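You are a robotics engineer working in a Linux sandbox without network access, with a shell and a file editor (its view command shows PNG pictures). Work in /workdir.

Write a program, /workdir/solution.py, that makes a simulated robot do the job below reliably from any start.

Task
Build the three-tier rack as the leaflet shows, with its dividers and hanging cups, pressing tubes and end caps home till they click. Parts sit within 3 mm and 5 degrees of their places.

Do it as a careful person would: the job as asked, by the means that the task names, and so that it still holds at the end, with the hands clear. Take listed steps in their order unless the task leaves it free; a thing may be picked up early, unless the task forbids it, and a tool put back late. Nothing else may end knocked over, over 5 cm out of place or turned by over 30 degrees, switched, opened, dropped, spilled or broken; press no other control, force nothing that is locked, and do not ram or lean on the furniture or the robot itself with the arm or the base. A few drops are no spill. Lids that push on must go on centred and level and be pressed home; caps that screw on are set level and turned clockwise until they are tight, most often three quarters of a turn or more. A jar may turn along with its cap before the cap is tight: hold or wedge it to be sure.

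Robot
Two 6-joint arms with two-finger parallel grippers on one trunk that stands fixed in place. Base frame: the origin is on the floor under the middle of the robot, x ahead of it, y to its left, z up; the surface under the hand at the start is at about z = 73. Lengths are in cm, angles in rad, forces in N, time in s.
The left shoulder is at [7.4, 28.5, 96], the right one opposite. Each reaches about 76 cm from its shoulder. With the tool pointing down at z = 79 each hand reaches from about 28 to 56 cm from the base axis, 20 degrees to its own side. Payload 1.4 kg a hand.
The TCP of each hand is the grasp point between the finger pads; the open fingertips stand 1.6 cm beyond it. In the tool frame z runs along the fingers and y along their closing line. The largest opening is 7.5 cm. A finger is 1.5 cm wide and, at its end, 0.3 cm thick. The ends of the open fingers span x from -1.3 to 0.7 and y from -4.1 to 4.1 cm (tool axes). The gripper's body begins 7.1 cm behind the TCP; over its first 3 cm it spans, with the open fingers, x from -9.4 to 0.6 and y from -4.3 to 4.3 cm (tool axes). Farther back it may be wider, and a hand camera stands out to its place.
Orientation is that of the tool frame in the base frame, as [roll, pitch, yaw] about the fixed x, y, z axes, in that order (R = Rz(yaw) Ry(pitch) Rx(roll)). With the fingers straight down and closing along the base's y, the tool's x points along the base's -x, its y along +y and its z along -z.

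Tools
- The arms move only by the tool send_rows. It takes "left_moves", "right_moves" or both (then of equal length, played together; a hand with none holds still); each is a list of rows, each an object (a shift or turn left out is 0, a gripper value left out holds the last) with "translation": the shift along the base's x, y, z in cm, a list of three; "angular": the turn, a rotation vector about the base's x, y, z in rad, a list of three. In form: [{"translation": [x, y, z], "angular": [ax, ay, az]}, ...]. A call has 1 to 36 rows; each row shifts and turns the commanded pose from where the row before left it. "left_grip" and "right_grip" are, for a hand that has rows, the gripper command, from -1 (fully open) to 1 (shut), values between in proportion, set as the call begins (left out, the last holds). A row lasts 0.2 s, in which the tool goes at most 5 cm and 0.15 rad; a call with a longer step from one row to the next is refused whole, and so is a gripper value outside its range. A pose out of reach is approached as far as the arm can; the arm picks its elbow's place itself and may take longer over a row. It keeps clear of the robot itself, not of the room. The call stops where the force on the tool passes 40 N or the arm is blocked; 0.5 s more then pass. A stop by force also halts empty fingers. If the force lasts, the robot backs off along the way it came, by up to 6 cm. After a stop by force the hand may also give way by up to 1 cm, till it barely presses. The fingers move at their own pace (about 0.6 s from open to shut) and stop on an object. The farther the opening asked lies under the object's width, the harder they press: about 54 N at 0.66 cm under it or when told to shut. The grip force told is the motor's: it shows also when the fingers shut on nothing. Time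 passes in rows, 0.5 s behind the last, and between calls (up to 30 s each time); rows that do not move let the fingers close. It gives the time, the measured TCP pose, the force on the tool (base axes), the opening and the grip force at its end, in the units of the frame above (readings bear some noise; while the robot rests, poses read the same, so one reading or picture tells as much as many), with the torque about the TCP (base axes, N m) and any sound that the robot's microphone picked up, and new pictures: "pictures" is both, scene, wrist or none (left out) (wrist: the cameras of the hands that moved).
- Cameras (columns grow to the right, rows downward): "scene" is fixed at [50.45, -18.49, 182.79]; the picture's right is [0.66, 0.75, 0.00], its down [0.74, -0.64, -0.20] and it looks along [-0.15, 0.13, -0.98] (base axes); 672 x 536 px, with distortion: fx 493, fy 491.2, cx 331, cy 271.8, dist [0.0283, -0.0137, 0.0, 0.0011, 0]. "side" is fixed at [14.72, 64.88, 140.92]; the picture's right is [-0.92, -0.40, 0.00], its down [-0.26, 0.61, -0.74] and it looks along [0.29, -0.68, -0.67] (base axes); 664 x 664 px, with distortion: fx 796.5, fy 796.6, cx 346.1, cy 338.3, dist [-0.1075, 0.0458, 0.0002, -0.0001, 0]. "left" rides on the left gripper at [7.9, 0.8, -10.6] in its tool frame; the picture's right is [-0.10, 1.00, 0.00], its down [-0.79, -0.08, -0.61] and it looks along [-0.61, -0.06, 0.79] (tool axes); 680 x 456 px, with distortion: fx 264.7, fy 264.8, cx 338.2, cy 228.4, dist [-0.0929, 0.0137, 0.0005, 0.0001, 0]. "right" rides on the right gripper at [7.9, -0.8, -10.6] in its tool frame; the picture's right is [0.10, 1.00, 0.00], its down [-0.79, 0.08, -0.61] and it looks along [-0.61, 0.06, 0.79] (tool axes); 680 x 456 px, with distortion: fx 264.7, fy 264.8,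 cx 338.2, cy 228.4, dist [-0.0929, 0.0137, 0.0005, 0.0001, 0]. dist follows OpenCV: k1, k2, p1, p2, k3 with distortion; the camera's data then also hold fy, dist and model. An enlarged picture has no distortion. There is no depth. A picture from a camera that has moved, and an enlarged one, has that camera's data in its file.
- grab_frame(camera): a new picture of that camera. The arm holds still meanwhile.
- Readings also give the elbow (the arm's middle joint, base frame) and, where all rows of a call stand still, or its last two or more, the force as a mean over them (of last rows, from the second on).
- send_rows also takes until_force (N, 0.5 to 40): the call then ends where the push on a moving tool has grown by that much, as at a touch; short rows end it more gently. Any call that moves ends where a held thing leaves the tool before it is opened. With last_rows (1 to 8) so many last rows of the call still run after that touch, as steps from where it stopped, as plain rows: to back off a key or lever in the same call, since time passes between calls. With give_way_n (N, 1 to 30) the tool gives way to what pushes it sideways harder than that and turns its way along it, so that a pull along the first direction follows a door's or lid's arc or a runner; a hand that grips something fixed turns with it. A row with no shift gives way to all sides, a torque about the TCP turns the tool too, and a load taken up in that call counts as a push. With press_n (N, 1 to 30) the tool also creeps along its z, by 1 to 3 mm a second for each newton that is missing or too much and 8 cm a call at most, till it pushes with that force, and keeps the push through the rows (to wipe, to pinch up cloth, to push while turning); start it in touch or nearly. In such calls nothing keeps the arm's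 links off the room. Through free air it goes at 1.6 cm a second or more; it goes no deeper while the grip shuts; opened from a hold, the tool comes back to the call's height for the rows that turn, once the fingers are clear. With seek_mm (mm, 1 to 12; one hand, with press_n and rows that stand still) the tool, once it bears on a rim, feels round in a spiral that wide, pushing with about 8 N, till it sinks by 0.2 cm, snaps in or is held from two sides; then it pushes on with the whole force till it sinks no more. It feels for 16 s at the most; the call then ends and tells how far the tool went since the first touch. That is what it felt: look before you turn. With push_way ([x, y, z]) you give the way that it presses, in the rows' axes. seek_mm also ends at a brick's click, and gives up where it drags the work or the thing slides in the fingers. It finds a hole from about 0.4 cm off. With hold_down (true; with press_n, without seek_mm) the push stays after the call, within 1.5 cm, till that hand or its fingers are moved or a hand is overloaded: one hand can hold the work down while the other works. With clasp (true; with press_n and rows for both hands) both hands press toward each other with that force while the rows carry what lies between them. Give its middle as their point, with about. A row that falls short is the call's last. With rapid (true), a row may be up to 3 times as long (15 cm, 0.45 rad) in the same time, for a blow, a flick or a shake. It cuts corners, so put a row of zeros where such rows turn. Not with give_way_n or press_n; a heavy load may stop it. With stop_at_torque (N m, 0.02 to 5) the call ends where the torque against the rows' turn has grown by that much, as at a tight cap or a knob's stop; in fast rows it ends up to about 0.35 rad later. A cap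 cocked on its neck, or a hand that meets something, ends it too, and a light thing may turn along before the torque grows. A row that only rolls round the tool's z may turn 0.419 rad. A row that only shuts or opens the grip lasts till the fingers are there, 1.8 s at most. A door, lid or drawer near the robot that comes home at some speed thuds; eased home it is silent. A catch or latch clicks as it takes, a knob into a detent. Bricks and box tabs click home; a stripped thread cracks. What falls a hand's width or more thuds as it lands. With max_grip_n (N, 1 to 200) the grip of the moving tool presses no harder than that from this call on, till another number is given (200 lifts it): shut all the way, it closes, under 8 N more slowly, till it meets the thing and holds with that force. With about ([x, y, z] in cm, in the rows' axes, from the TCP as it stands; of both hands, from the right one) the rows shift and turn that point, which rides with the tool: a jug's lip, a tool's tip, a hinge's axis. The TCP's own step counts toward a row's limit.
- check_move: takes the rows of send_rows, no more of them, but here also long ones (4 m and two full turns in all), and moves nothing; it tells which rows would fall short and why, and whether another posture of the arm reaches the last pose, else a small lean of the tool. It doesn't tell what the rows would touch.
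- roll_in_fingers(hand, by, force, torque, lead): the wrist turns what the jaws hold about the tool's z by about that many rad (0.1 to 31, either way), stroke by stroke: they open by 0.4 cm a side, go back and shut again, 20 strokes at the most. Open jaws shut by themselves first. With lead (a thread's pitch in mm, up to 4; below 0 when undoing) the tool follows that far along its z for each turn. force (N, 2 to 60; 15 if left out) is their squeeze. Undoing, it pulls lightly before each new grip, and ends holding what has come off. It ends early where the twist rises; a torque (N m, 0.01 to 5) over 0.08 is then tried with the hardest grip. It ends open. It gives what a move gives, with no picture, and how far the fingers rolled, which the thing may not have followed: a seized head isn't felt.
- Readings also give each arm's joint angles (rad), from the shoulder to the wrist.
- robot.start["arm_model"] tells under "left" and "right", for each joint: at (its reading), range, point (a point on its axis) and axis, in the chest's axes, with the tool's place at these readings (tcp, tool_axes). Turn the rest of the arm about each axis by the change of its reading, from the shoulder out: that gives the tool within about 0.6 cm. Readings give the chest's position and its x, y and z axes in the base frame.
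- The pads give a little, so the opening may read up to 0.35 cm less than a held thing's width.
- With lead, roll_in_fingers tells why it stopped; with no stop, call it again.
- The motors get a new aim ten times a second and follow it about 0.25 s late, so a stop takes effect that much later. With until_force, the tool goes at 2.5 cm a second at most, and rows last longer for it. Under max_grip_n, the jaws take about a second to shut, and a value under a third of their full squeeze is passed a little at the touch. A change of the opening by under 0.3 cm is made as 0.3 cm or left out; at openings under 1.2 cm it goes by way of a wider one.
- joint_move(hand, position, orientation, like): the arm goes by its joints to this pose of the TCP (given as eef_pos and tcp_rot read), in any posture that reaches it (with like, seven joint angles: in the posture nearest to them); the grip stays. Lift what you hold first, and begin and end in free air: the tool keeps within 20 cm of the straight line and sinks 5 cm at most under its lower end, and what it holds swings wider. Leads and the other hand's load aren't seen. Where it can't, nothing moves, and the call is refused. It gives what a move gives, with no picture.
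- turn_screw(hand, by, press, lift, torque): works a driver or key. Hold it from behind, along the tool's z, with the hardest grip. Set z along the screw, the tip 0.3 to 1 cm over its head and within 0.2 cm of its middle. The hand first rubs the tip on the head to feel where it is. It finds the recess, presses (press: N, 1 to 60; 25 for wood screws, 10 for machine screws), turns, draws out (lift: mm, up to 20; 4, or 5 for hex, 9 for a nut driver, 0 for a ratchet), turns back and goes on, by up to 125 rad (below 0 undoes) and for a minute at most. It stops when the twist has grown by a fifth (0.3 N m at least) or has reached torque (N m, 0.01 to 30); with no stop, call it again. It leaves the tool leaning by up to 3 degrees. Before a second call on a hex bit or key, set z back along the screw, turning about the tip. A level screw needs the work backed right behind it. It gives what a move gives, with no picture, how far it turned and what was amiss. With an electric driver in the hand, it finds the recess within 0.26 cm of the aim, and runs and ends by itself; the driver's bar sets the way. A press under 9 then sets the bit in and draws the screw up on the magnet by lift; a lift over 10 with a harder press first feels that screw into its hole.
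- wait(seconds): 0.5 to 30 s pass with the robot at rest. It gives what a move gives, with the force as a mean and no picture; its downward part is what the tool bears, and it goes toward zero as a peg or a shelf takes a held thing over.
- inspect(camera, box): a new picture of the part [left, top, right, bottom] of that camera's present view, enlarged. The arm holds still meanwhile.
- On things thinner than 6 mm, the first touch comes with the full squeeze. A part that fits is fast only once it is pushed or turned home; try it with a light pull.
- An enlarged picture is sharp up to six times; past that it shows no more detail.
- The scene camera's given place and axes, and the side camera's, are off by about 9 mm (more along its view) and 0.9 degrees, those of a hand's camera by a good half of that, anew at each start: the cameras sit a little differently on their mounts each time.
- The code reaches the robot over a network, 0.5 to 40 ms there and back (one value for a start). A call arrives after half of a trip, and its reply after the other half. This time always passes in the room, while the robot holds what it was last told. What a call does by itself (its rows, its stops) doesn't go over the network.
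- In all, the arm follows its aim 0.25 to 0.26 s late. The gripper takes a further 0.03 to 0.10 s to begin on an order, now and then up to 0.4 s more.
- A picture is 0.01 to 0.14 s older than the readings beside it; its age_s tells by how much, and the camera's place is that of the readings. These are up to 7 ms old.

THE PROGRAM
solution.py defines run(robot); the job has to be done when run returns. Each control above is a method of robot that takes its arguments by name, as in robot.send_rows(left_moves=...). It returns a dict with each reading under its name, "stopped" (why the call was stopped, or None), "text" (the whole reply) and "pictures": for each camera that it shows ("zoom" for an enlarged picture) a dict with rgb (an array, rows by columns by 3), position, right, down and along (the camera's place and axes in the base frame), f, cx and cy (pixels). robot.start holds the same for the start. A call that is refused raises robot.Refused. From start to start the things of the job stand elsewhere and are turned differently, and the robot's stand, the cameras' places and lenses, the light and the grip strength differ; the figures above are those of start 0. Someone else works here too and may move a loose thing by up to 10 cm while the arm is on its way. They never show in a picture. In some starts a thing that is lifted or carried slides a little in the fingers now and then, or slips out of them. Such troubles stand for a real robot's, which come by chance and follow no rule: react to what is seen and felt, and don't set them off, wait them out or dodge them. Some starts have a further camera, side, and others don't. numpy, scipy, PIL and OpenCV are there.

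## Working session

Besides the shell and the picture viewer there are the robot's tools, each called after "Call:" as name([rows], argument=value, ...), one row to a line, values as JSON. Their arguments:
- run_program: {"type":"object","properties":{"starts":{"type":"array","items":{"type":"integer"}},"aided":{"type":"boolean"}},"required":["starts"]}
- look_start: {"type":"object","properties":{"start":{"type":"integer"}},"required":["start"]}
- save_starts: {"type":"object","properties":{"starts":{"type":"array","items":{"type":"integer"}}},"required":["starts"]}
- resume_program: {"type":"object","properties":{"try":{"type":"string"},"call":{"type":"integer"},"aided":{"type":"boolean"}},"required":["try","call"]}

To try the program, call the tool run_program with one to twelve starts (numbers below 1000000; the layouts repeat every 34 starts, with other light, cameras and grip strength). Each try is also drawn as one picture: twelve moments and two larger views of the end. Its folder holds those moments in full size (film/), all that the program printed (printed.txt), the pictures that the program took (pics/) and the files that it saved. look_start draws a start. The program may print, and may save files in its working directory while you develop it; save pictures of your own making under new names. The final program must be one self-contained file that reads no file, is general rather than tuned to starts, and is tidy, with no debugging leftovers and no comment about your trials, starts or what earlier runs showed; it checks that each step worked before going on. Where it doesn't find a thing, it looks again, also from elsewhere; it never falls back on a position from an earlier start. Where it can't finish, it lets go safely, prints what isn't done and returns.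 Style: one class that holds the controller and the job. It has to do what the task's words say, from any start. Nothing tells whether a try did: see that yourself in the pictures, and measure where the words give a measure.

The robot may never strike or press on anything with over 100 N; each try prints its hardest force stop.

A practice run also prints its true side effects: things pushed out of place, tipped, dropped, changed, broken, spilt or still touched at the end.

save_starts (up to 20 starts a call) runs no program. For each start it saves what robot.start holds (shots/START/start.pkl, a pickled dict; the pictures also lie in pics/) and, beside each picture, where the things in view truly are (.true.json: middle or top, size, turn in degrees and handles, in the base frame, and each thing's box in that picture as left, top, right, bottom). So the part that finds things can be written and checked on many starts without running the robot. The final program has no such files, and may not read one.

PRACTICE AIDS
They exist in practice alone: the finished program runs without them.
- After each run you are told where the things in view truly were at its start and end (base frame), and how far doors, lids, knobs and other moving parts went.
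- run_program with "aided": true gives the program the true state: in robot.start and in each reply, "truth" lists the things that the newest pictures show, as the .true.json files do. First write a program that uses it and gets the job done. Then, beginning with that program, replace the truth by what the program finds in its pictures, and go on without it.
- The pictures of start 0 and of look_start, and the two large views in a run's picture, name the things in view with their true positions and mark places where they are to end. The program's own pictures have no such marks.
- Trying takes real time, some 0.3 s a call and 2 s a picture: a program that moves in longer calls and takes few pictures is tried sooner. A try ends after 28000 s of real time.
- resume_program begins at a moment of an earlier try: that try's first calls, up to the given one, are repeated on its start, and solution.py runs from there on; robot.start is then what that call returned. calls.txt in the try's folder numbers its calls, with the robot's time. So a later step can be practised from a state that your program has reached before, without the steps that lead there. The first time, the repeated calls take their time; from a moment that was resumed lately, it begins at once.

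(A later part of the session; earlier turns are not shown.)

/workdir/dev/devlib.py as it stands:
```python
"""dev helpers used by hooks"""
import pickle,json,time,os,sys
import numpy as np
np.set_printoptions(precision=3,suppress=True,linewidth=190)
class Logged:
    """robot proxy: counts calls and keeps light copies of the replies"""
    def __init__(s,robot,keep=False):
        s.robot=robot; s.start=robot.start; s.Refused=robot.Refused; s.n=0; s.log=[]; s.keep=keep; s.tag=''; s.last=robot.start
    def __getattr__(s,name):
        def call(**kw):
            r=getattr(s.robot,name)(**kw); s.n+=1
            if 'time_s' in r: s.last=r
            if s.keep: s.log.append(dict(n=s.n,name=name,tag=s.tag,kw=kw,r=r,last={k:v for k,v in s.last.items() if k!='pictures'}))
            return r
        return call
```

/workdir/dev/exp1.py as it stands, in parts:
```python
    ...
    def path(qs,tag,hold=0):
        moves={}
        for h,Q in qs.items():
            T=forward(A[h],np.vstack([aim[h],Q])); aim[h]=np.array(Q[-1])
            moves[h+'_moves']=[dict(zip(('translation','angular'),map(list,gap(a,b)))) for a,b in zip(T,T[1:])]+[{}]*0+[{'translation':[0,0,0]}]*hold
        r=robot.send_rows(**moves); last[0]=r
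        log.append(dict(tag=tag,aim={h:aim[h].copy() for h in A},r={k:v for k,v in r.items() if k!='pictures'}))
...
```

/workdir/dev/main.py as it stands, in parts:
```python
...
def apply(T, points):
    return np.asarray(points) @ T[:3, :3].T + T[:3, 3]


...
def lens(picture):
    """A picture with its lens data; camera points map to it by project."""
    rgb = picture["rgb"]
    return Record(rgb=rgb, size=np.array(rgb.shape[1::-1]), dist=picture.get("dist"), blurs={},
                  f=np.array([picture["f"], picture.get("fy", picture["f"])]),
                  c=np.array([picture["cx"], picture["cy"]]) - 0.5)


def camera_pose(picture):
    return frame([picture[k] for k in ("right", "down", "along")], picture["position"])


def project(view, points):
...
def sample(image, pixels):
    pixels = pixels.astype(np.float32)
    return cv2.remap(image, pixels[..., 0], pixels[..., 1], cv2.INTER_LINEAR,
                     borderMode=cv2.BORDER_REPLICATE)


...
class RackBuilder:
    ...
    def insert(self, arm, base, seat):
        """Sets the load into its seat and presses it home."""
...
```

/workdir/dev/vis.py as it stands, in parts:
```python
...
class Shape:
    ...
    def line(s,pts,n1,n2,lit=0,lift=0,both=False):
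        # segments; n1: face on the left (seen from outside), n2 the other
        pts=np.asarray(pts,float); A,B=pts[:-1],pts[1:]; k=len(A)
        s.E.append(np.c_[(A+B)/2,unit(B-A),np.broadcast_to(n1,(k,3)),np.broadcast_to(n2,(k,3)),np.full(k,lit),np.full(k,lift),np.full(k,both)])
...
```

```bash
cd /workdir; cat dev/src/f_job.py dev/devhooks.py dev/fake.py dev/build.sh dev/hooks.py
```

```text
    # ------------------------------------------------------------ choosing grasps and views

    def effort(self, arm, tools, widths, obstacles):
        """How awkward each tool pose is to come to and to leave; infinite where it can't be done."""
        poses = np.stack([tools, tools @ pose((0, 0, -BACK)), shifted(tools, (LIFT + 1) * UP)])
        q = inverse(arm, poses.reshape(-1, 4, 4)).reshape(3, -1, 6)
        worst = strain(arm, q).max(0)
        cost = np.where((worst < 1) & (abs(q - q[0]).max((0, 2)) < 1), 2 * worst, np.inf)
        points, opening = hand_skin(arm.side)
        for angles in q[:2]:
            good = np.flatnonzero(cost < np.inf)
            for i in np.array_split(good, len(good) // 200 + 1) if len(good) else ():
                hand = points + opening * np.minimum(widths[i] + PLAY, OPEN)[:, None, None]
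                room = self.room(arm, angles[i], hand, obstacles, 0.07)
                cost[i] += np.where(room > 0, np.exp(-room.clip(0) / 0.5), np.inf)
        return cost

    def options(self, arm, part, P, holds, press=False, extra=()):
        """For each grasp, the effort and the tool pose with which the arm best holds a part at pose P."""
        tools = P @ part.turns[:, None] @ holds.tools
        widths = np.tile(holds.widths, len(tools))
        obstacles = self.obstacles(arm, part, other=False) + list(extra)
        cost = self.effort(arm, tools.reshape(-1, 4, 4), widths, obstacles).reshape(len(tools), -1)
        if press:
            q = inverse(arm, tools.reshape(-1, 4, 4))
            cost += norm((links(arm.screws, q)[2] @ np.r_[arm.points[3], 1] - P[:, 3])[:, :2], axis=1).reshape(cost.shape) / 15
        best = cost.argmin(0), np.arange(cost.shape[1])
        return cost[best], tools[best]

    def watch(self, arm, points, busy=()):
        """Takes a hand's camera to where it sees the points, clear of the busy shapes."""
        middle, count = points.mean(0), 400
        bearing = np.arctan2(*(middle - arm.points[0])[1::-1])
        tools = np.array([downward(yaw, tilt) @ pose(turn=(lean, 0, 0)) for yaw, tilt, lean in
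                          self.rng.uniform((bearing - 1.5, -0.3, -0.3), (bearing + 1.5, 0.9, 0.3), (count, 3))])
        sight = self.rng.uniform(20, 32, (count, 1)) * (tools[:, :3, :3] @ unit(np.array([-0.35, 0, 1])))
        tools[:, :3, 3] = middle - sight - tools[:, :3, :3] @ arm.mount[:3, 3]
        tools = np.r_[[self.where(arm)], tools]
        q, obstacles = inverse(arm, tools), self.obstacles(arm) + list(busy)
        good = np.flatnonzero(strain(arm, q) < 0.7)[:80]
        good = good[self.room(arm, q[good], self.bulk(arm), obstacles) > 2.9]
        things = self.obstacles(self.other(arm), other=False) + self.robot_shapes(self.other(arm))
        across = unit(np.cross(middle - self.where(self.other(arm).eye)[:3, 3], UP))
        scores = []
        for i in good:
            back = inv(tools[i] @ arm.eye.local)
            X = apply(back, points)
            seen = (abs(project(arm.eye.view, X) / arm.eye.view.size - 0.5) < 0.45).all(1) & (X[:, 2] > 5)
            own = tools[i], hand_shape(OPEN, arm.side)
            seen &= ~hidden(X, [(back @ T, body.solids[:8]) for T, body in [own]]
                            + [(back @ T, body.solids) for T, body in things])
            scores.append(seen.mean() + 0.25 * abs(across @ unit(middle - inv(back)[:3, 3]))
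                          - norm(X.mean(0)) / 100 + 0.15 * (i == 0))
        for i in good[np.argsort(scores)[::-1][:3]]:
            try:
                if i:
                    self.send(arm, self.legs(arm, self.route(arm, q[i]) - arm.bias), rest=1)
                return True
            except RuntimeError:
                continue
        return False

    # ------------------------------------------------------------ handling

    def pick(self, arm, part, tool, width):
        """Takes a part with the tool pose given in the part's axes."""
        self.grip(arm, width + PLAY)
        self.travel(arm, self.where(part) @ tool @ pose((0, 0, -BACK)))
        for back in (2.5, 0):
            self.loosen(part, (0.1, 0.1, 0.02, 0.003, 0.003, 0.01))
            if not self.look(arm.eye, part)[0] and back:
                raise RuntimeError(f"the {part.name} is not where it was")
            miss = self.glide(arm, self.where(part) @ tool @ pose((0, 0, -back)))
            self.trim(arm)
        if norm(miss) > 0.6:
            raise RuntimeError(f"the fingers do not get to the {part.name}")
        self.grip(arm, 0)
        if not max(width - 0.4, 0.08) < arm.width < width + 0.3:
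            raise RuntimeError(f"the fingers missed the {part.name}")
        self.put(part, arm, inv(tool), (0.25, 0.06, 0.25, 0.015, 0.04, 0.015), self.where(arm))
        arm.load = part
        self.glide(arm, shifted(self.where(arm), LIFT * UP))
        self.look(arm.eye, part)

    def held(self, arm):
        """The grasp that a hand has on its load."""
        return Record(tools=inv(arm.load.local)[None], widths=np.array([arm.width]), costs=np.zeros(1))

    def line_up(self, arm, base, seat):
        """Brings the load over its seat, and looks at both from two sides."""
        part, other = arm.load, self.other(arm)

        def tool(way):
            return self.where(base) @ seat @ way @ inv(part.local)

        self.travel(arm, shifted(tool(part.way[0]), 2.5 * UP))
        mates = [p for p in self.parts if p is base or p.parent is base and p.done and p.name.endswith("tube")]
        lowest = part.skin[part.skin[:, 2] < part.skin[:, 2].min() + 2.5]
        points = apply(self.where(base) @ seat @ part.way[0], lowest[self.rng.permutation(len(lowest))[:40]])
        busy = [shape for T in (tool(np.eye(4)), tool(np.eye(4)) @ pose((0, 0, -BACK)))
                for shape in self.robot_shapes(arm, inverse(arm, T))]
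        if other.width < OPEN - 0.5:
            self.grip(other, OPEN)
        self.watch(other, points, busy)
        self.loosen(part, (0.15, 0.03, 0.15, 0.005, 0.04, 0.005), self.where(arm))
        for _ in range(3):
            seen = np.array([self.look(eye, *mates, part) for eye in (arm.eye, other.eye)]).any(0)
            if not (seen[-1] and seen[:-1].any()):
                raise RuntimeError(f"the {part.name} or its seat does not show")
            if norm(gap(tool(part.way[0]), self.where(arm))[0]) < 0.4:
                break
            self.glide(arm, tool(part.way[0]), pace=0.6)
            self.trim(arm)
        return tool

    def insert(self, arm, base, seat):
        """Sets the load into its seat and presses it home."""
        part = arm.load
        tool = self.line_up(arm, base, seat)
        miss = self.glide(arm, *map(tool, part.way), pace=0.3)
        if miss[2] > 0.45:
            self.glide(arm, shifted(tool(part.way[0]), UP))
            raise RuntimeError(f"the {part.name} does not go in")
        arm.sag = np.zeros(6)
        point = (self.where(base) @ seat)[:3, 3]
        way = unit(0.08 * unit((self.where(base)[:3, 3] - point) * (1, 1, 0)) * (part.force > 0) - UP)
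        for force in np.arange(4, part.force + 5, 4):
            height = max(gap(tool(np.eye(4)), self.where(arm))[0][2], 0)
            self.push(arm, tool(pose(height * UP)), point, force * way)
            if self.clicked():
                break
        self.push(arm, tool(np.eye(4)), point, 0 * UP)
        self.release(arm, base)

    def clicked(self):
        return "click" in self.reading["text"]

    def release(self, arm, base):
        """Opens the fingers and draws them back."""
        part = arm.load
        self.attach(part, base)
        self.loosen(part, (0.1, 0.1, 0.1, 0.02, 0.02, 0.02))
        arm.load = None
        self.grip(arm, arm.width + PLAY)
        self.glide(arm, self.where(arm) @ pose((0, 0, -BACK)))

    def set_down(self, arm, spot):
        """Stands the load on the table."""
        part = arm.load
        self.travel(arm, shifted(spot @ inv(part.local), 3 * UP))
        self.look(arm.eye, part)
        self.glide(arm, shifted(spot @ inv(part.local), UP))
        self.trim(arm)
        self.glide(arm, shifted(spot @ inv(part.local), -0.2 * UP), pace=0.3)
        self.release(arm, self.table)
        self.put(part, self.table, inv(self.where(self.table)) @ spot, (0.4, 0.4, 0.01, 0.002, 0.002, 0.04))
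        self.look(arm.eye, part)

    def fetch(self, part, goal):
        """Picks a part so that it can be brought to the goal; gives the arm and the goal turned to suit."""
        plans = []
        for arm in self.arms:
            taking, tools = self.options(arm, part, self.where(part), part.grasps)
            if taking.min() < np.inf:
                total = taking + self.options(arm, part, goal, part.grasps, part.force > 0)[0] + part.grasps.costs
                plans.append((total.min(), arm, tools[total.argmin()], part.grasps.widths[total.argmin()]))
        cost, arm, tool, width = min(plans, key=lambda plan: plan[0], default=(np.inf,) * 4)
        if cost == np.inf:
            raise RuntimeError(f"no grasp takes the {part.name} to its place")
        self.pick(arm, part, inv(self.where(part)) @ tool, width)
        cost, tools = self.options(arm, part, goal, self.held(arm), part.force > 0)
        return arm, tools[0] @ part.local

    def install(self, part, base, seat):
        arm, goal = self.fetch(part, self.where(base) @ seat)
        seat = inv(self.where(base)) @ goal
        self.insert(arm, base, seat)
        for eye in (arm.eye, self.other(arm).eye):
            self.look(eye, base, part)
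        shift, turn = gap(seat, part.local)
        self.note("seated", part.name, shift, turn)
        part.done = True

    # ------------------------------------------------------------ the job

    def named(self, name):
        return [part for part in self.parts if part.name == name and not part.done]

    def choose_site(self):
        """Where the rack stands free of the other parts and both arms reach its top."""
        trays = np.array([self.where(part)[:3, 3] for part in self.parts if part.name.endswith("tray")])
        cream, = self.named("cream tray")
        nearest = max(np.sort(trays[:, 0])[:2].mean(), 34)
        sites = np.array([pose((x, y, self.where(self.table)[2, 3]), yaw * DEG * UP) for x, y, yaw in
                          product(nearest + np.arange(0, 9), np.arange(-16, 17), range(70, 131, 10))])
        others = [(self.where(part), part.shape) for part in self.parts if part.name not in ("cream tray", "cup")]
        cups = [(self.where(part), part.shape) for part in self.named("cup")]
        rim = carried(sites, skin(cream.shape.points, 2))
        sockets = carried(sites, np.c_[SOCKETS, np.zeros(4)])[..., :2]
        far = [norm(sockets - arm.points[0, :2], axis=-1).max(1) - ease for arm, ease in zip(self.arms, (2, 0))]
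        cost = np.max(far, 0) + 5 * (4 - clearance(rim, others, 4).min(1)) + 1.5 * (clearance(rim, cups, 5).min(1) < 5)
        return sites[(cost + 3 * abs(sites[:, 0, 0])).argmin()]

    def build(self):
        cream, = self.named("cream tray")
        arm, spot = self.fetch(cream, self.choose_site())
        self.set_down(arm, spot)
        cream.done, base = True, cream
        for ribs, post, length, tray in (((-2.7, 2.7), "white tube", 10, "green tray"),
                                         ([0], "blue tube", 7.5, "pink tray"), ([0], "cap", 0, None)):
            for x in ribs:
                self.install(self.named("divider")[0], base, pose((x, 0, TRAY_FLOOR)))
            reach = self.arms[post != "white tube"].points[0]
            for x, y in sorted(SOCKETS, key=lambda s: -norm(apply(self.where(base), (*s, 0)) - reach)):
                self.install(self.named(post)[0], base, pose((x, y, TRAY_HEIGHT)))
            if tray:
                part, = self.named(tray)
                self.install(part, base, pose((0, 0, TRAY_HEIGHT + length)))
                base = part
        wall = pose(turn=np.pi * UP * (self.where(base)[0, 1] < 0))
        for x in (-4, 4):
            self.install(self.named("cup")[0], base, wall @ pose((x, -7.25, TRAY_HEIGHT - 4.6)))
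        for arm in self.arms:
            self.park(arm)
"""dev: logging subclass and truth-based start"""
import os,json,time,pickle,traceback,numpy as np,cv2
from devlib import Logged
def run(robot,G):
    globals().update({k:v for k,v in G.items() if not k.startswith('__') and k!='run'})
    R=Logged(robot); out=open('log.txt','w',buffering=1); FAKE=type(robot).__name__=='Fake'; os.makedirs('ov',exist_ok=True)
    def L(*a): print('%4d %5.0f'%(R.n,R.last['time_s']),*[np.round(x,3) if isinstance(x,(float,np.ndarray)) else x for x in a],file=out)
    class Dev(RackBuilder):
        def note(s,*a): L(*a)
        def fit(s,view,part,*a,**k):
            f=super().fit(view,part,*a,**k)
            if f is None: L('   fit',view.eye.name,part.name,None); return f
            x=twist(inv(s.relative(part,view.eye)[0])@f.T)
            L('   fit',view.eye.name,part.name,'n',len(f.found),'q %.2f s %.1f blur %.1f'%(f.quality,f.surprise,f.blur),x)
            if not hasattr(view,'ov'): view.ov=(255*(view.rgb[...,::-1]/255.)**.75).astype(np.uint8)
            for p,ok in zip(project(view,apply(f.T,f.line.points)),f.found): cv2.circle(view.ov,tuple(np.round(p*8).astype(int)),6,(0,255,0) if ok else (0,0,255),-1,cv2.LINE_AA,3)
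            cv2.imwrite('ov/%04d.jpg'%R.n,view.ov,[1,80]); return f
        def look(s,eye,*parts,**k):
            return [True]*len(parts) if FAKE else super().look(eye,*parts,**k)
        def glide(s,arm,*p,**k):
            m=super().glide(arm,*p,**k); L('  glide',arm.name,'miss',m,'F',np.round(s.reading[arm.name+'_wrist_force']),'dq',np.round(1e3*(arm.aim-arm.q))); return m
        def push(s,arm,T,point,force):
            super().push(arm,T,point,force); r=s.reading
            L('  push',norm(force),'at',gap(T,s.where(arm))[0],'z',s.where(arm)[2,3],'F',np.round(r[arm.name+'_wrist_force']),{k:r[k] for k in r if k not in robot.start and 'mean' not in k and 'allow' not in k})
        def grip(s,arm,w):
            super().grip(arm,w)
            if FAKE and w==0: robot.w[arm.name]=arm.width=s.want
            L('  grip',arm.name,w,'->',arm.width,s.reading[arm.name+'_gripper_force'])
        def pick(s,arm,part,tool,width):
            T=s.where(part)@tool; s.want=width; L('PICK',part.name,arm.name,T[:3,3],'z',T[:3,2],'strain',float(strain(arm,inverse(arm,T)))); super().pick(arm,part,tool,width)
        def insert(s,arm,base,seat):
            T=s.where(base)@seat@inv(arm.load.local); L('INSERT',arm.load.name,arm.name,T[:3,3],'z',T[:3,2],'strain',float(strain(arm,inverse(arm,T)))); super().insert(arm,base,seat)
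        def send(s,arm,*a,**k):
            try: super().send(arm,*a,**k)
            finally:
                t=s.reading['text']
                for l in t.split('\n'):
                    if not l.startswith(('time_s','left','right','chest')) and l: L('  TEXT',l[:200])
    B=Dev(R); n=int(os.getcwd().split('start')[-1].split('_')[0])%34
    things=json.load(open(f'/workdir/shots/{n}/pics/000_scene.true.json'))['things']
    rest=(.15,.15,.01,.002,.002,.02)
    w=np.array([t['centre'] for t in things if 'white' in t['name']]); yaw=[t['yaw'] for t in things if 'white' in t['name']][0]
    W=pose((*w.mean(0)[:2],0),(np.radians(yaw+90))*UP)
    for t in things:
        k=t['name'].split(); name=k[0]+' tray' if k[1]=='rack' else 'cup' if k[-1]=='cup' else None
        if name: B.new_part(name,B.table,pose((*t['centre'][:2],0),np.radians(t['yaw'])*UP)@pose(-B.kit[name]['shape'].centre*(1,1,0)),rest)
    for name,h,off,z,t in (('divider','divider holder',(-10.5,0,0),.6,np.pi/2),('white tube','holder',(0,0,0),1.8,0),('blue tube','holder',(0,-58,0),1.8,0),('cap','holder',(-10.5,-58,0),1.8,0)):
        H=B.new_part(h,B.table,W@pose(off),rest)
        for y in ((-6.9,-2.3,2.3,6.9) if off[1]==0 else (6.9,2.3,-2.3,-6.9)): B.new_part(name,H,pose((0,y,z),t*UP),(.05,.05,.02,.005,.005,.005))
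    B.fences+=[(pose((W[0,3]+4.5,W[1,3]-28,TABLE),(0,30*DEG,0)),shape([],corners((0,-70,0),(20,70,31)))),(pose((W[0,3],W[1,3]+19,TABLE)),shape([],corners((-30,0,0),(20,40,10))))]
    try:
        if not FAKE:
            for a in B.arms: B.see_fingers(a,B.picture(a.eye))
        for a in B.arms[::-1]: B.park(a)
        for p in B.parts:
            if 'tray' in p.name: B.look(B.scene,p,margin=4)
        for a in B.arms:
            for nm in ('cream tray','green tray' if a.side>0 else 'pink tray'):
                p,=B.named(nm)
                for k in range(1):
                    B.watch(a,apply(B.where(p),p.skin[::20])); B.look(a.eye,p,margin=4)
        L('site',twist(B.choose_site()))
        B.build(); print('done')
    except Exception as e:
        L(traceback.format_exc()); print('ERR',str(e)[:100])
    L('cpu',time.process_time())
"""kinematic fake robot for dry runs: python dev/fake.py START"""
import sys,pickle,os,time; sys.path.insert(0,'/workdir'); import solution as S, numpy as np
from scipy.spatial.transform import Rotation
class Fake:
    class Refused(Exception): pass
    def __init__(s,n):
        s.start=pickle.load(open(f'/workdir/shots/{n}/start.pkl','rb')); s.A={h:S.arm_model(s.start,h) for h in('left','right')}
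        s.T={h:S.forward(a,np.array(s.start[h+'_joint angles'])[S.JOINTS]) for h,a in s.A.items()}; s.w=dict(left=7.5,right=7.5); s.t=0
        s.M={h:np.linalg.inv(s.T[h])@S.camera_pose(s.start['pictures'][h]) for h in s.A}
    def rep(s):
        r=dict(s.start,stopped=None,pictures={},time_s=s.t,text='')
        for h,a in s.A.items(): r[h+'_joint angles']=np.insert(S.inverse(a,s.T[h]),2,0); r[h+'_width']=s.w[h]; r[h+'_eef_pos']=s.T[h][:3,3]
        return r
    def send_rows(s,**kw):
        for h in s.A:
            rows=kw.get(h+'_moves',[]); assert len(rows)<=36; s.t+=.2*len(rows)+.25
            for r in rows:
                d=np.array(r['translation']); w=np.array(r.get('angular',[0,0,0]),float); assert np.linalg.norm(d)<=5 and np.linalg.norm(w)<=.15,(d,w)
                s.T[h][:3,3]+=d; s.T[h][:3,:3]=Rotation.from_rotvec(w).as_matrix()@s.T[h][:3,:3]
            if h+'_grip' in kw: s.w[h]=3.75*(1-kw[h+'_grip'])
        return s.rep()
    def wait(s,seconds): s.t+=seconds; return s.rep()
    def grab_frame(s,camera,box=None):
        p=dict(s.start['pictures'][camera]); s.t+=1
        if camera in s.A:
            C=s.T[camera]@s.M[camera]; p.update(position=C[:3,3],right=C[:3,0],down=C[:3,1],along=C[:3,2])
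        return dict(stopped=None,text='',pictures={camera:p})
    inspect=grab_frame
if __name__=='__main__':
    n=int(sys.argv[1]); os.makedirs(f'/tmp/fake_start{n}',exist_ok=True); os.chdir(f'/tmp/fake_start{n}'); t=time.time(); F=Fake(n); S.run(F); print('cpu',time.time()-t,'sim',F.t)
#!/bin/bash
# build.sh [final]
cd /workdir; cat dev/src/*.py > dev/main.py
if [ "$1" = final ]; then cp dev/main.py solution.py; else cat dev/main.py dev/hooks.py > solution.py; fi


import sys; sys.path.insert(0,'/workdir/dev')
from devlib import *
import devhooks
def run(robot): devhooks.run(robot,globals())
```

View /workdir/start0/pics/000_scene.png

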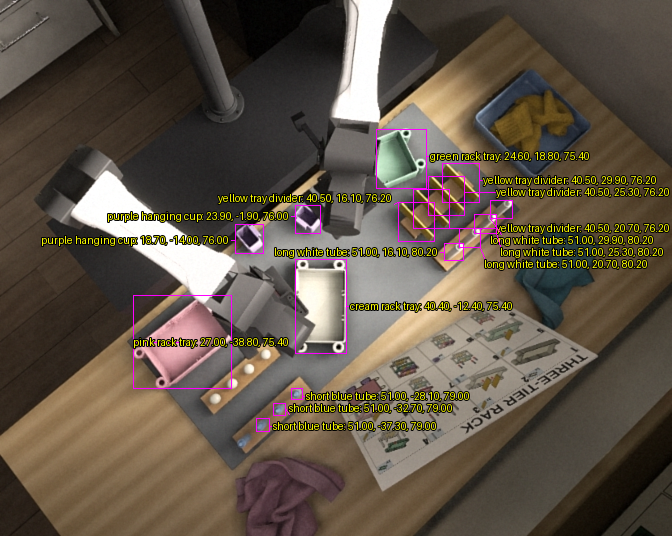

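```bash
cd /workdir; ls runs/003_start7 runs/003_start7/pics runs/004_start8/pics runs/005_start7/pics | head -80; cat dev/devlib.py; cat dev/sl.py; cat dev/grid.py; cat runs/014_start18/log.txt | head -120
```

```text
runs/003_start7:
calls.txt
film
film.png
pics
printed.txt
solution.py

runs/003_start7/pics:
000_left.json
000_left.png
000_right.json
000_right.png
000_scene.json
000_scene.png
000_side.json
000_side.png
001_zoom.json
001_zoom.png
002_zoom.json
002_zoom.png
003_zoom.json
003_zoom.png
004_zoom.json
004_zoom.png
005_zoom.json
005_zoom.png
006_zoom.json
006_zoom.png
007_zoom.json
007_zoom.png
008_zoom.json
008_zoom.png
009_zoom.json
009_zoom.png

runs/004_start8/pics:
000_left.json
000_left.png
000_right.json
000_right.png
000_scene.json
000_scene.png
000_side.json
000_side.png

runs/005_start7/pics:
000_left.json
000_left.png
000_right.json
000_right.png
000_scene.json
000_scene.png
000_side.json
000_side.png
047_left.json
047_left.png
048_zoom.json
048_zoom.png
049_side.json
049_side.png
050_scene.json
050_scene.png
052_left.json
052_left.png
"""dev helpers used by hooks"""
import pickle,json,time,os,sys
import numpy as np
np.set_printoptions(precision=3,suppress=True,linewidth=190)
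class Logged:
    """robot proxy: counts calls and keeps light copies of the replies"""
    def __init__(s,robot,keep=False):
        s.robot=robot; s.start=robot.start; s.Refused=robot.Refused; s.n=0; s.log=[]; s.keep=keep; s.tag=''; s.last=robot.start
    def __getattr__(s,name):
        def call(**kw):
            r=getattr(s.robot,name)(**kw); s.n+=1
            if 'time_s' in r: s.last=r
            if s.keep: s.log.append(dict(n=s.n,name=name,tag=s.tag,kw=kw,r=r,last={k:v for k,v in s.last.items() if k!='pictures'}))
            return r
        return call
import pickle,sys,cv2,numpy as np
# sl.py rundir [ncols scale idx...]
D=pickle.load(open(sys.argv[1]+'/log.pkl','rb')); L=D['log']
if len(sys.argv)==2:
    print(' '.join('%d:%s'%(i,e['tag']) for i,e in enumerate(L) if e['name'] in('inspect','grab_frame') and not e['tag'].startswith(('cal','full','finger')))); sys.exit()
n=int(sys.argv[2]); sc=float(sys.argv[3]); ims=[]
for i in map(int,sys.argv[4:]):
    p,=L[i]['r']['pictures'].values(); im=p['rgb'][...,::-1].copy(); im=(255*(im/255.)**.75).astype(np.uint8); im=cv2.resize(im,None,fx=sc,fy=sc,interpolation=cv2.INTER_AREA if sc<1 else cv2.INTER_CUBIC)
    cv2.putText(im,'%d %s'%(i,L[i]['tag']),(3,14),0,0.45,(0,255,255),1); ims.append(im)
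h=max(i.shape[0] for i in ims); w=max(i.shape[1] for i in ims)
ims=[cv2.copyMakeBorder(i,0,h-i.shape[0],0,w-i.shape[1],0) for i in ims]
while len(ims)%n: ims.append(np.zeros((h,w,3),np.uint8))
cv2.imwrite('dev/g.png',np.vstack([np.hstack(ims[i:i+n]) for i in range(0,len(ims),n)]))
import cv2,sys,numpy as np
# grid.py out ncols scale files...
out=sys.argv[1]; n=int(sys.argv[2]); sc=float(sys.argv[3]); ims=[cv2.imread(f) for f in sys.argv[4:]]
ims=[cv2.resize(i,None,fx=sc,fy=sc,interpolation=cv2.INTER_AREA if sc<1 else cv2.INTER_CUBIC) for i in ims]
h=max(i.shape[0] for i in ims); w=max(i.shape[1] for i in ims)
L=[]
for i,f in zip(ims,sys.argv[4:]):
    c=np.zeros((h,w,3),np.uint8); c[:i.shape[0],:i.shape[1]]=i; cv2.putText(c,f.split('/')[-1][:-4],(3,14),0,0.45,(0,255,255),1); L.append(c)
while len(L)%n: L.append(np.zeros((h,w,3),np.uint8))
cv2.imwrite(out,np.vstack([np.hstack(L[i:i+n]) for i in range(0,len(L),n)]))
   5     8    fit scene cream tray n 879 q 0.90 s 1.2 blur 23.4 [ 0.41  -0.578 -0.985 -0.004 -0.004 -0.012]
   6     8    fit scene green tray n 882 q 0.88 s 0.3 blur 6.6 [-0.038 -0.031  0.05  -0.     0.001  0.002]
   7     8    fit scene pink tray n 912 q 0.77 s 0.7 blur 4.3 [-0.01   0.037 -0.095 -0.001 -0.001  0.003]
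   9    15    fit left cream tray n 810 q 0.77 s 1.2 blur 33.6 [ 0.063  0.007 -0.244 -0.006 -0.02  -0.002]
  11    19    fit left green tray n 830 q 0.90 s 2.0 blur 3.4 [-0.141 -0.078 -0.347 -0.005  0.002 -0.003]
  13    26    fit right cream tray n 823 q 0.84 s 3.6 blur 29.9 [-0.196  0.098 -0.869  0.03   0.028  0.016]
  15    30    fit right pink tray n 828 q 0.82 s 4.2 blur 5.2 [ 0.7    0.191 -0.231  0.018 -0.01   0.004]
  15    30 site [34.    -1.    73.465  0.     0.     1.571]
  15    30 PICK cream tray left [57.778  1.377 76.393] z [ 0.205 -0.61  -0.766] strain 0.0
  16    32   grip left 2.25 -> 2.27 0.1
  18    36    fit left cream tray n 775 q 0.76 s 1.0 blur 7.5 [-0.026  0.022  0.222 -0.001  0.    -0.005]
  19    37   glide left miss [-0.012  0.035  0.208] F [-5.  2.  0.] dq [  1.   9. -10.   6.  -0.  -1.]
  20    37    fit left cream tray n 770 q 0.71 s 0.6 blur 5.3 [-0.064  0.013  0.032 -0.    -0.    -0.002]
  21    39   glide left miss [ 0.031 -0.046 -0.058] F [-1.  2. -0.] dq [ -0.   8. -12.  11.  -3.  -4.]
  22    40   grip left 0 -> 0.25 49.8
  23    42   glide left miss [-0.431  0.391 -1.59 ] F [-3.  2. -3.] dq [  2. -21.  -7.  -0.  -7.  -2.]
  24    42    fit left cream tray n 538 q 0.61 s 0.6 blur 13.4 [-0.013 -0.017  0.122 -0.003  0.005 -0.003]
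  26    44    fit left cream tray n 537 q 0.67 s 0.7 blur 1.1 [ 0.005  0.001 -0.008 -0.001 -0.    -0.001]
  27    46   glide left miss [ 0.153  0.475 -0.333] F [-0.  0. -1.] dq [  3.  -4.   1.  -9. -22.   5.]
  28    47   glide left miss [ 0.117 -0.114  0.29 ] F [-1.  1.  1.] dq [  3.  -1.   8. -17. -17.   9.]
  29    48   grip left 2.25 -> 2.25 0.0
  30    50   glide left miss [-0.034 -0.45  -0.093] F [ 1. -0. -1.] dq [  1. -14.   3.   6.  -0.   5.]
  31    50    fit left cream tray n 692 q 0.64 s 0.7 blur 15.6 [ 0.18  -0.214  0.043  0.    -0.001 -0.002]
  31    50 PICK divider left [46.679 21.785 77.328] z [ 0.174 -0.003 -0.985] strain 0.0
  32    51   grip left 2.4 -> 2.25 0.1
  34    56    fit left divider n 136 q 0.88 s 1.4 blur 8.7 [ 0.319 -0.111  0.06  -0.001  0.002 -0.004]
  35    58   glide left miss [ 0.144 -0.117  0.166] F [-1. -0.  2.] dq [-1. -2. 11. -9.  2. -7.]
  36    58    fit left divider n 136 q 0.88 s 0.8 blur 4.5 [ 0.01   0.004  0.104 -0.002  0.002  0.004]
  37    59   glide left miss [ 0.069 -0.001  0.028] F [-1.  0.  0.] dq [-2.  2.  4.  2.  1. -3.]
  38    60   grip left 0 -> 0.3 50.1
  39    62   glide left miss [-0.371  0.14  -0.616] F [-0.  0.  0.] dq [ 0. -7. -8.  9.  3. -1.]
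  40    62    fit left divider n 97 q 0.69 s 1.5 blur 4.0 [ 0.025  0.156 -0.158 -0.017  0.009 -0.   ]
  40    62 INSERT divider left [34.325 -3.592 77.312] z [ 0.157  0.008 -0.988] strain 0.0
  43    68    fit left cream tray n 713 q 0.81 s 1.9 blur 4.9 [-0.236 -0.092 -0.027  0.01   0.004 -0.003]
  43    68    fit left divider n 101 q 0.71 s 0.5 blur 2.0 [-0.001 -0.118  0.008 -0.014 -0.001 -0.001]
  44    68    fit right cream tray n 533 q 0.78 s 3.4 blur 5.0 [-0.532 -0.122 -0.583  0.006  0.016  0.003]
  44    68    fit right divider n 176 q 0.86 s 2.8 blur 3.5 [-0.047 -0.112 -0.063  0.049  0.004  0.002]
  45    70   glide left miss [ 0.035 -0.087  0.209] F [ 1. -1.  1.] dq [  2.  -2.  12. -11.   7.   0.]
  46    70    fit left cream tray n 681 q 0.86 s 0.7 blur 1.7 [-0.023  0.029 -0.005  0.002  0.    -0.   ]
  46    70    fit left divider n 101 q 0.75 s 0.5 blur 0.6 [-0.    -0.003 -0.    -0.    -0.002 -0.   ]
  47    70    fit right cream tray n 624 q 0.79 s 1.0 blur 0.6 [ 0.002  0.004 -0.018  0.002  0.002  0.001]
  47    70    fit right divider n 175 q 0.87 s 1.0 blur 0.7 [ 0.002 -0.026  0.012  0.001 -0.     0.001]
  48    74   glide left miss [ 0.338 -0.129  2.66 ] F [-4.  1. 11.] dq [ -1.  53.  29. -61. -10.  -2.]
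  49    76   glide left miss [-0.089  0.307 -0.838] F [ 0. -1. -1.] dq [ -1. -12.  -5.   6.  -8.   0.]
  49    76 Traceback (most recent call last):
  File "/workdir/dev/devhooks.py", line 63, in run
    B.build(); print('done')
    ~~~~~~~^^
  File "solution.py", line 1177, in build
    self.install(self.named("divider")[0], base, pose((x, 0, TRAY_FLOOR)))
    ~~~~~~~~~~~~^^^^^^^^^^^^^^^^^^^^^^^^^^^^^^^^^^^^^^^^^^^^^^^^^^^^^^^^^^
  File "solution.py", line 1142, in install
    self.insert(arm, base, seat)
    ~~~~~~~~~~~^^^^^^^^^^^^^^^^^
  File "/workdir/dev/devhooks.py", line 32, in insert
    T=s.where(base)@seat@inv(arm.load.local); L('INSERT',arm.load.name,arm.name,T[:3,3],'z',T[:3,2],'strain',float(strain(arm,inverse(arm,T)))); super().insert(arm,base,seat)
                                                                                                                                                 ~~~~~~~~~~~~~~^^^^^^^^^^^^^^^
  File "solution.py", line 1088, in insert
    raise RuntimeError(f"the {part.name} does not go in")
RuntimeError: the divider does not go in

  49    76 cpu 3.515
```

```bash
cd /workdir; /usr/bin/env python3 dev/grid.py dev/g.png 3 0.8 runs/003_start7/pics/00{1,2,3,4,5,6}_zoom.png; ls runs/005_start7/pics runs/006_start8/pics | tail -40
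```

```text
118_right.json
118_right.png
120_zoom.json
120_zoom.png
123_zoom.json
123_zoom.png
128_right.json
128_right.png
129_zoom.json
129_zoom.png
130_zoom.json
130_zoom.png
132_zoom.json
132_zoom.png
135_zoom.json
135_zoom.png
138_zoom.json
138_zoom.png
140_zoom.json
140_zoom.png
145_left.json
145_left.png
146_zoom.json
146_zoom.png
148_left.json
148_left.png
150_left.json
150_left.png
155_left.json
155_left.png
157_right.json
157_right.png
158_zoom.json
158_zoom.png
159_zoom.json
159_zoom.png
160_zoom.json
160_zoom.png
161_zoom.json
161_zoom.png
```

View /workdir/dev/g.png

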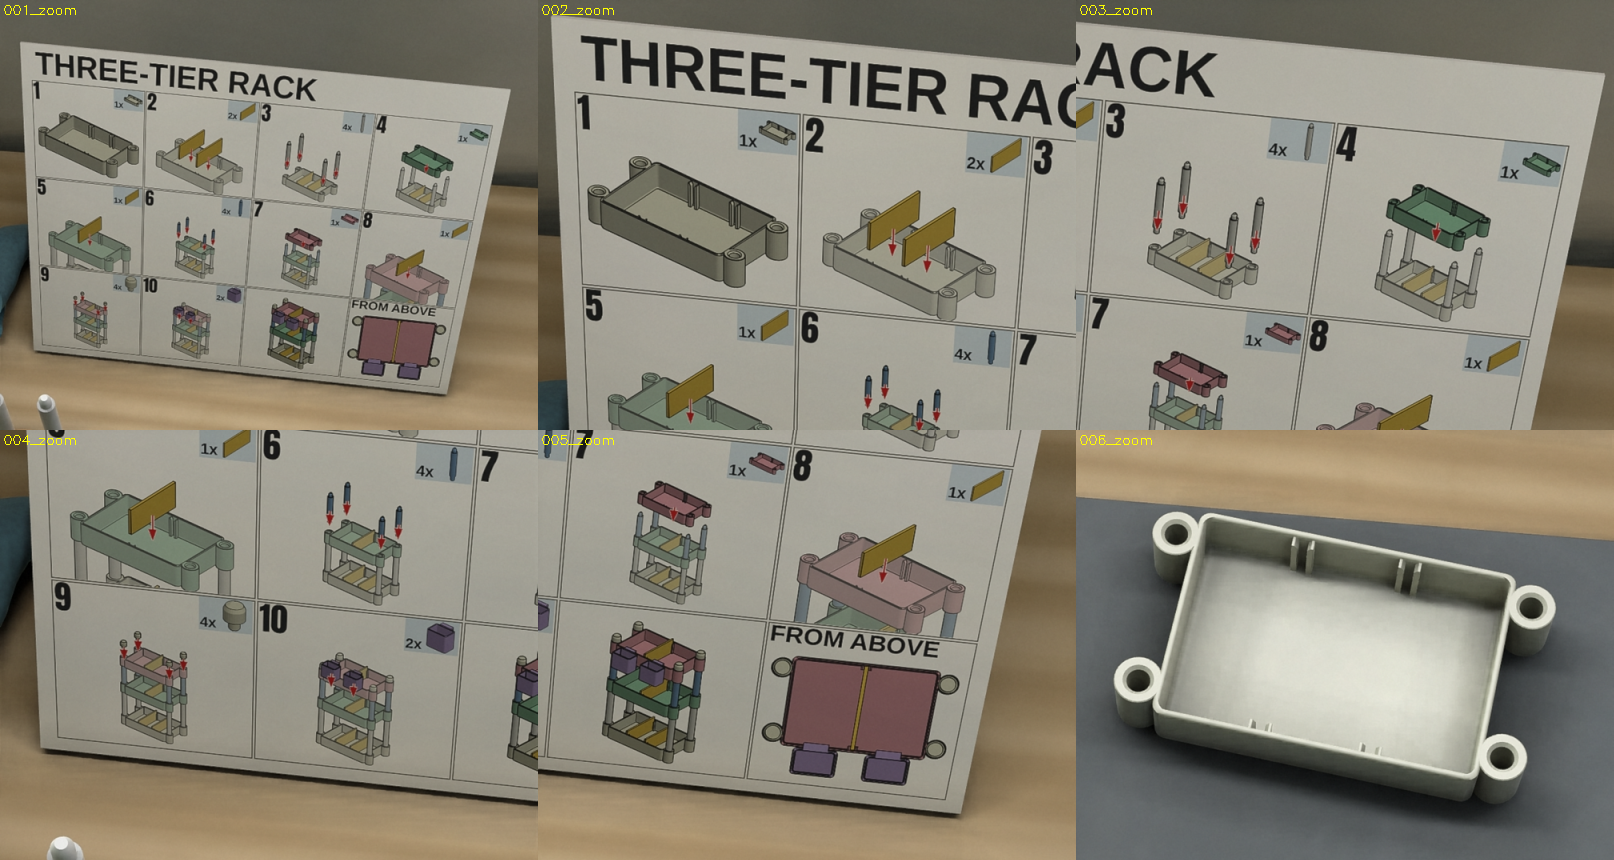

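```bash
cd /workdir; cat > dev/t1.py <<'E'
import sys,pickle,json; sys.path.insert(0,'/workdir/dev'); import numpy as np,cv2
from main import *
ims=[]
for n in (0,8,13,20,3,31):
    D=pickle.load(open(f'runs/009_start{n}/log.pkl','rb'))
    e=[e for e in D['log'] if e['tag']=='scene' and e['name'] in('grab_frame','inspect')]
    p,=e[0]['r']['pictures'].values(); v=lens(p); C=camera_pose(p)
    xs=np.arange(80,5,-0.25); ys=np.arange(65,-65,-0.25)
    P=np.stack(np.broadcast_arrays(xs[:,None],ys[None],73.6),-1)
    im=sample(v.rgb,project(v,apply(inv(C),P)))[...,::-1].copy(); im=(255*(im/255.)**.7).astype(np.uint8)
    for x in range(10,80,10): cv2.line(im,(0,int((80-x)*4)),(8,int((80-x)*4)),(0,255,255)); cv2.putText(im,str(x),(9,int((80-x)*4)+4),0,.35,(0,255,255))
    for y in range(-60,61,10): cv2.line(im,(int((65-y)*4),290),(int((65-y)*4),300),(0,255,255)); cv2.putText(im,str(y),(int((65-y)*4)-8,287),0,.35,(0,255,255))
    cv2.putText(im,'s%d'%n,(40,14),0,.5,(0,255,255)); ims.append(im)
cv2.imwrite('dev/g.png',np.vstack([np.hstack(ims[i:i+3]) for i in (0,3)]))
for n in range(34):
    th=json.load(open(f'shots/{n}/pics/000_scene.true.json'))['things']
    w=np.array([t['centre'] for t in th if 'white' in t['name']]).mean(0)
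    print(n,'x0 %.0f y0 %.0f'%(w[0]-10.5,w[1]-28),' '.join('%s(%.0f,%.0f,%.0f)'%(t['name'][:3],*t['centre'][:2],t['yaw']) for t in th if 'rack' in t['name'] or 'cup' in t['name']))
E
python3 dev/t1.py
```

```text
0 x0 40 y0 -5 cre(40,-12,-42) gre(25,19,71) pin(27,-39,88) pur(24,-2,-170) pur(19,-14,-1)
1 x0 40 y0 0 cre(46,3,78) gre(26,28,-90) pin(28,-25,-66) pur(26,12,-85) pur(30,-0,84)
2 x0 56 y0 -10 cre(54,-17,75) gre(42,18,-90) pin(42,-40,-90) pur(37,-14,-76) pur(36,-25,119)
3 x0 50 y0 10 cre(46,13,123) gre(36,37,-89) pin(37,-21,-89) pur(31,18,77) pur(33,-6,93)
4 x0 40 y0 -5 cre(43,2,-157) gre(26,23,-90) pin(28,-37,77) pur(24,4,170) pur(51,-16,-21)
5 x0 50 y0 0 cre(50,3,101) gre(33,32,90) pin(36,-30,-90) pur(36,15,64) pur(28,-4,82)
6 x0 40 y0 0 cre(44,4,20) gre(26,28,-90) pin(26,-30,-90) pur(24,3,-143) pur(30,-13,-71)
7 x0 46 y0 0 cre(51,0,-98) gre(32,28,-90) pin(32,-37,-78) pur(26,4,-170) pur(28,-11,112)
8 x0 45 y0 6 cre(45,5,-90) gre(30,36,76) pin(30,-29,85) pur(32,14,75) pur(25,-2,-15)
9 x0 46 y0 -1 cre(51,-6,60) gre(32,27,-90) pin(32,-31,-90) pur(44,13,161) pur(36,-1,25)
10 x0 46 y0 9 cre(52,12,97) gre(32,38,-90) pin(31,-26,80) pur(30,19,159) pur(29,10,123)
11 x0 40 y0 0 cre(46,-2,78) gre(26,28,-90) pin(27,-34,-87) pur(34,-9,-109) pur(45,-17,3)
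12 x0 40 y0 0 cre(44,3,141) gre(26,28,-90) pin(26,-26,79) pur(23,11,109) pur(27,-2,75)
13 x0 46 y0 -4 cre(36,-5,-4) gre(32,24,-91) pin(30,-40,108) pur(43,10,144) pur(32,-16,1)
14 x0 47 y0 -9 cre(54,-15,81) gre(32,23,98) pin(33,-40,-90) pur(38,-5,-151) pur(40,-16,50)
15 x0 40 y0 -5 cre(40,-6,-90) gre(26,23,-90) pin(26,-35,-90) pur(50,6,-106) pur(30,-7,134)
16 x0 52 y0 1 cre(54,10,176) gre(38,29,-90) pin(38,-29,-90) pur(37,8,56) pur(38,-10,5)
17 x0 40 y0 -10 cre(41,-14,-176) gre(24,23,101) pin(29,-41,-92) pur(19,-16,-6) pur(26,-25,135)
18 x0 47 y0 0 cre(53,-1,109) gre(30,26,-105) pin(33,-27,102) pur(27,7,-151) pur(29,-11,78)
19 x0 46 y0 5 cre(48,-2,-57) gre(32,33,-90) pin(31,-32,103) pur(43,19,-86) pur(24,-4,-7)
20 x0 40 y0 5 cre(45,11,-162) gre(24,36,-83) pin(26,-28,-74) pur(26,13,116) pur(23,5,99)
21 x0 40 y0 5 cre(46,8,178) gre(24,41,-87) pin(30,-36,-96) pur(51,20,-16) pur(22,3,72)
22 x0 40 y0 0 cre(43,2,-57) gre(26,28,-90) pin(30,-38,-83) pur(24,12,-114) pur(24,-2,-19)
23 x0 40 y0 5 cre(46,4,179) gre(26,31,75) pin(28,-33,-75) pur(27,4,-14) pur(39,-8,45)
24 x0 46 y0 10 cre(45,21,-176) gre(31,44,105) pin(32,-20,-90) pur(25,20,-75) pur(29,7,82)
25 x0 45 y0 -5 cre(42,-9,84) gre(31,23,-89) pin(31,-44,-62) pur(30,8,102) pur(26,-7,44)
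26 x0 40 y0 0 cre(49,-4,-91) gre(24,30,-106) pin(26,-30,-90) pur(23,2,144) pur(26,-7,121)
27 x0 52 y0 -9 cre(51,-15,-39) gre(36,19,-108) pin(37,-45,86) pur(31,-0,-153) pur(32,-16,-101)
28 x0 40 y0 11 cre(46,16,13) gre(26,39,-90) pin(27,-27,90) pur(20,18,86) pur(26,-2,-92)
29 x0 40 y0 -10 cre(42,-22,177) gre(26,18,-90) pin(30,-47,90) pur(20,-16,-11) pur(24,-26,-17)
30 x0 42 y0 -6 cre(46,-7,-17) gre(27,24,94) pin(28,-39,104) pur(23,4,-2) pur(27,-6,8)
31 x0 40 y0 -5 cre(41,-8,46) gre(26,23,-90) pin(26,-35,-90) pur(53,7,-158) pur(24,-17,-96)
32 x0 41 y0 10 cre(44,12,9) gre(27,38,-89) pin(28,-20,-89) pur(26,12,-88) pur(42,-3,-34)
33 x0 50 y0 4 cre(54,7,-117) gre(32,35,-94) pin(37,-29,-94) pur(36,14,-60) pur(32,-0,42)
```

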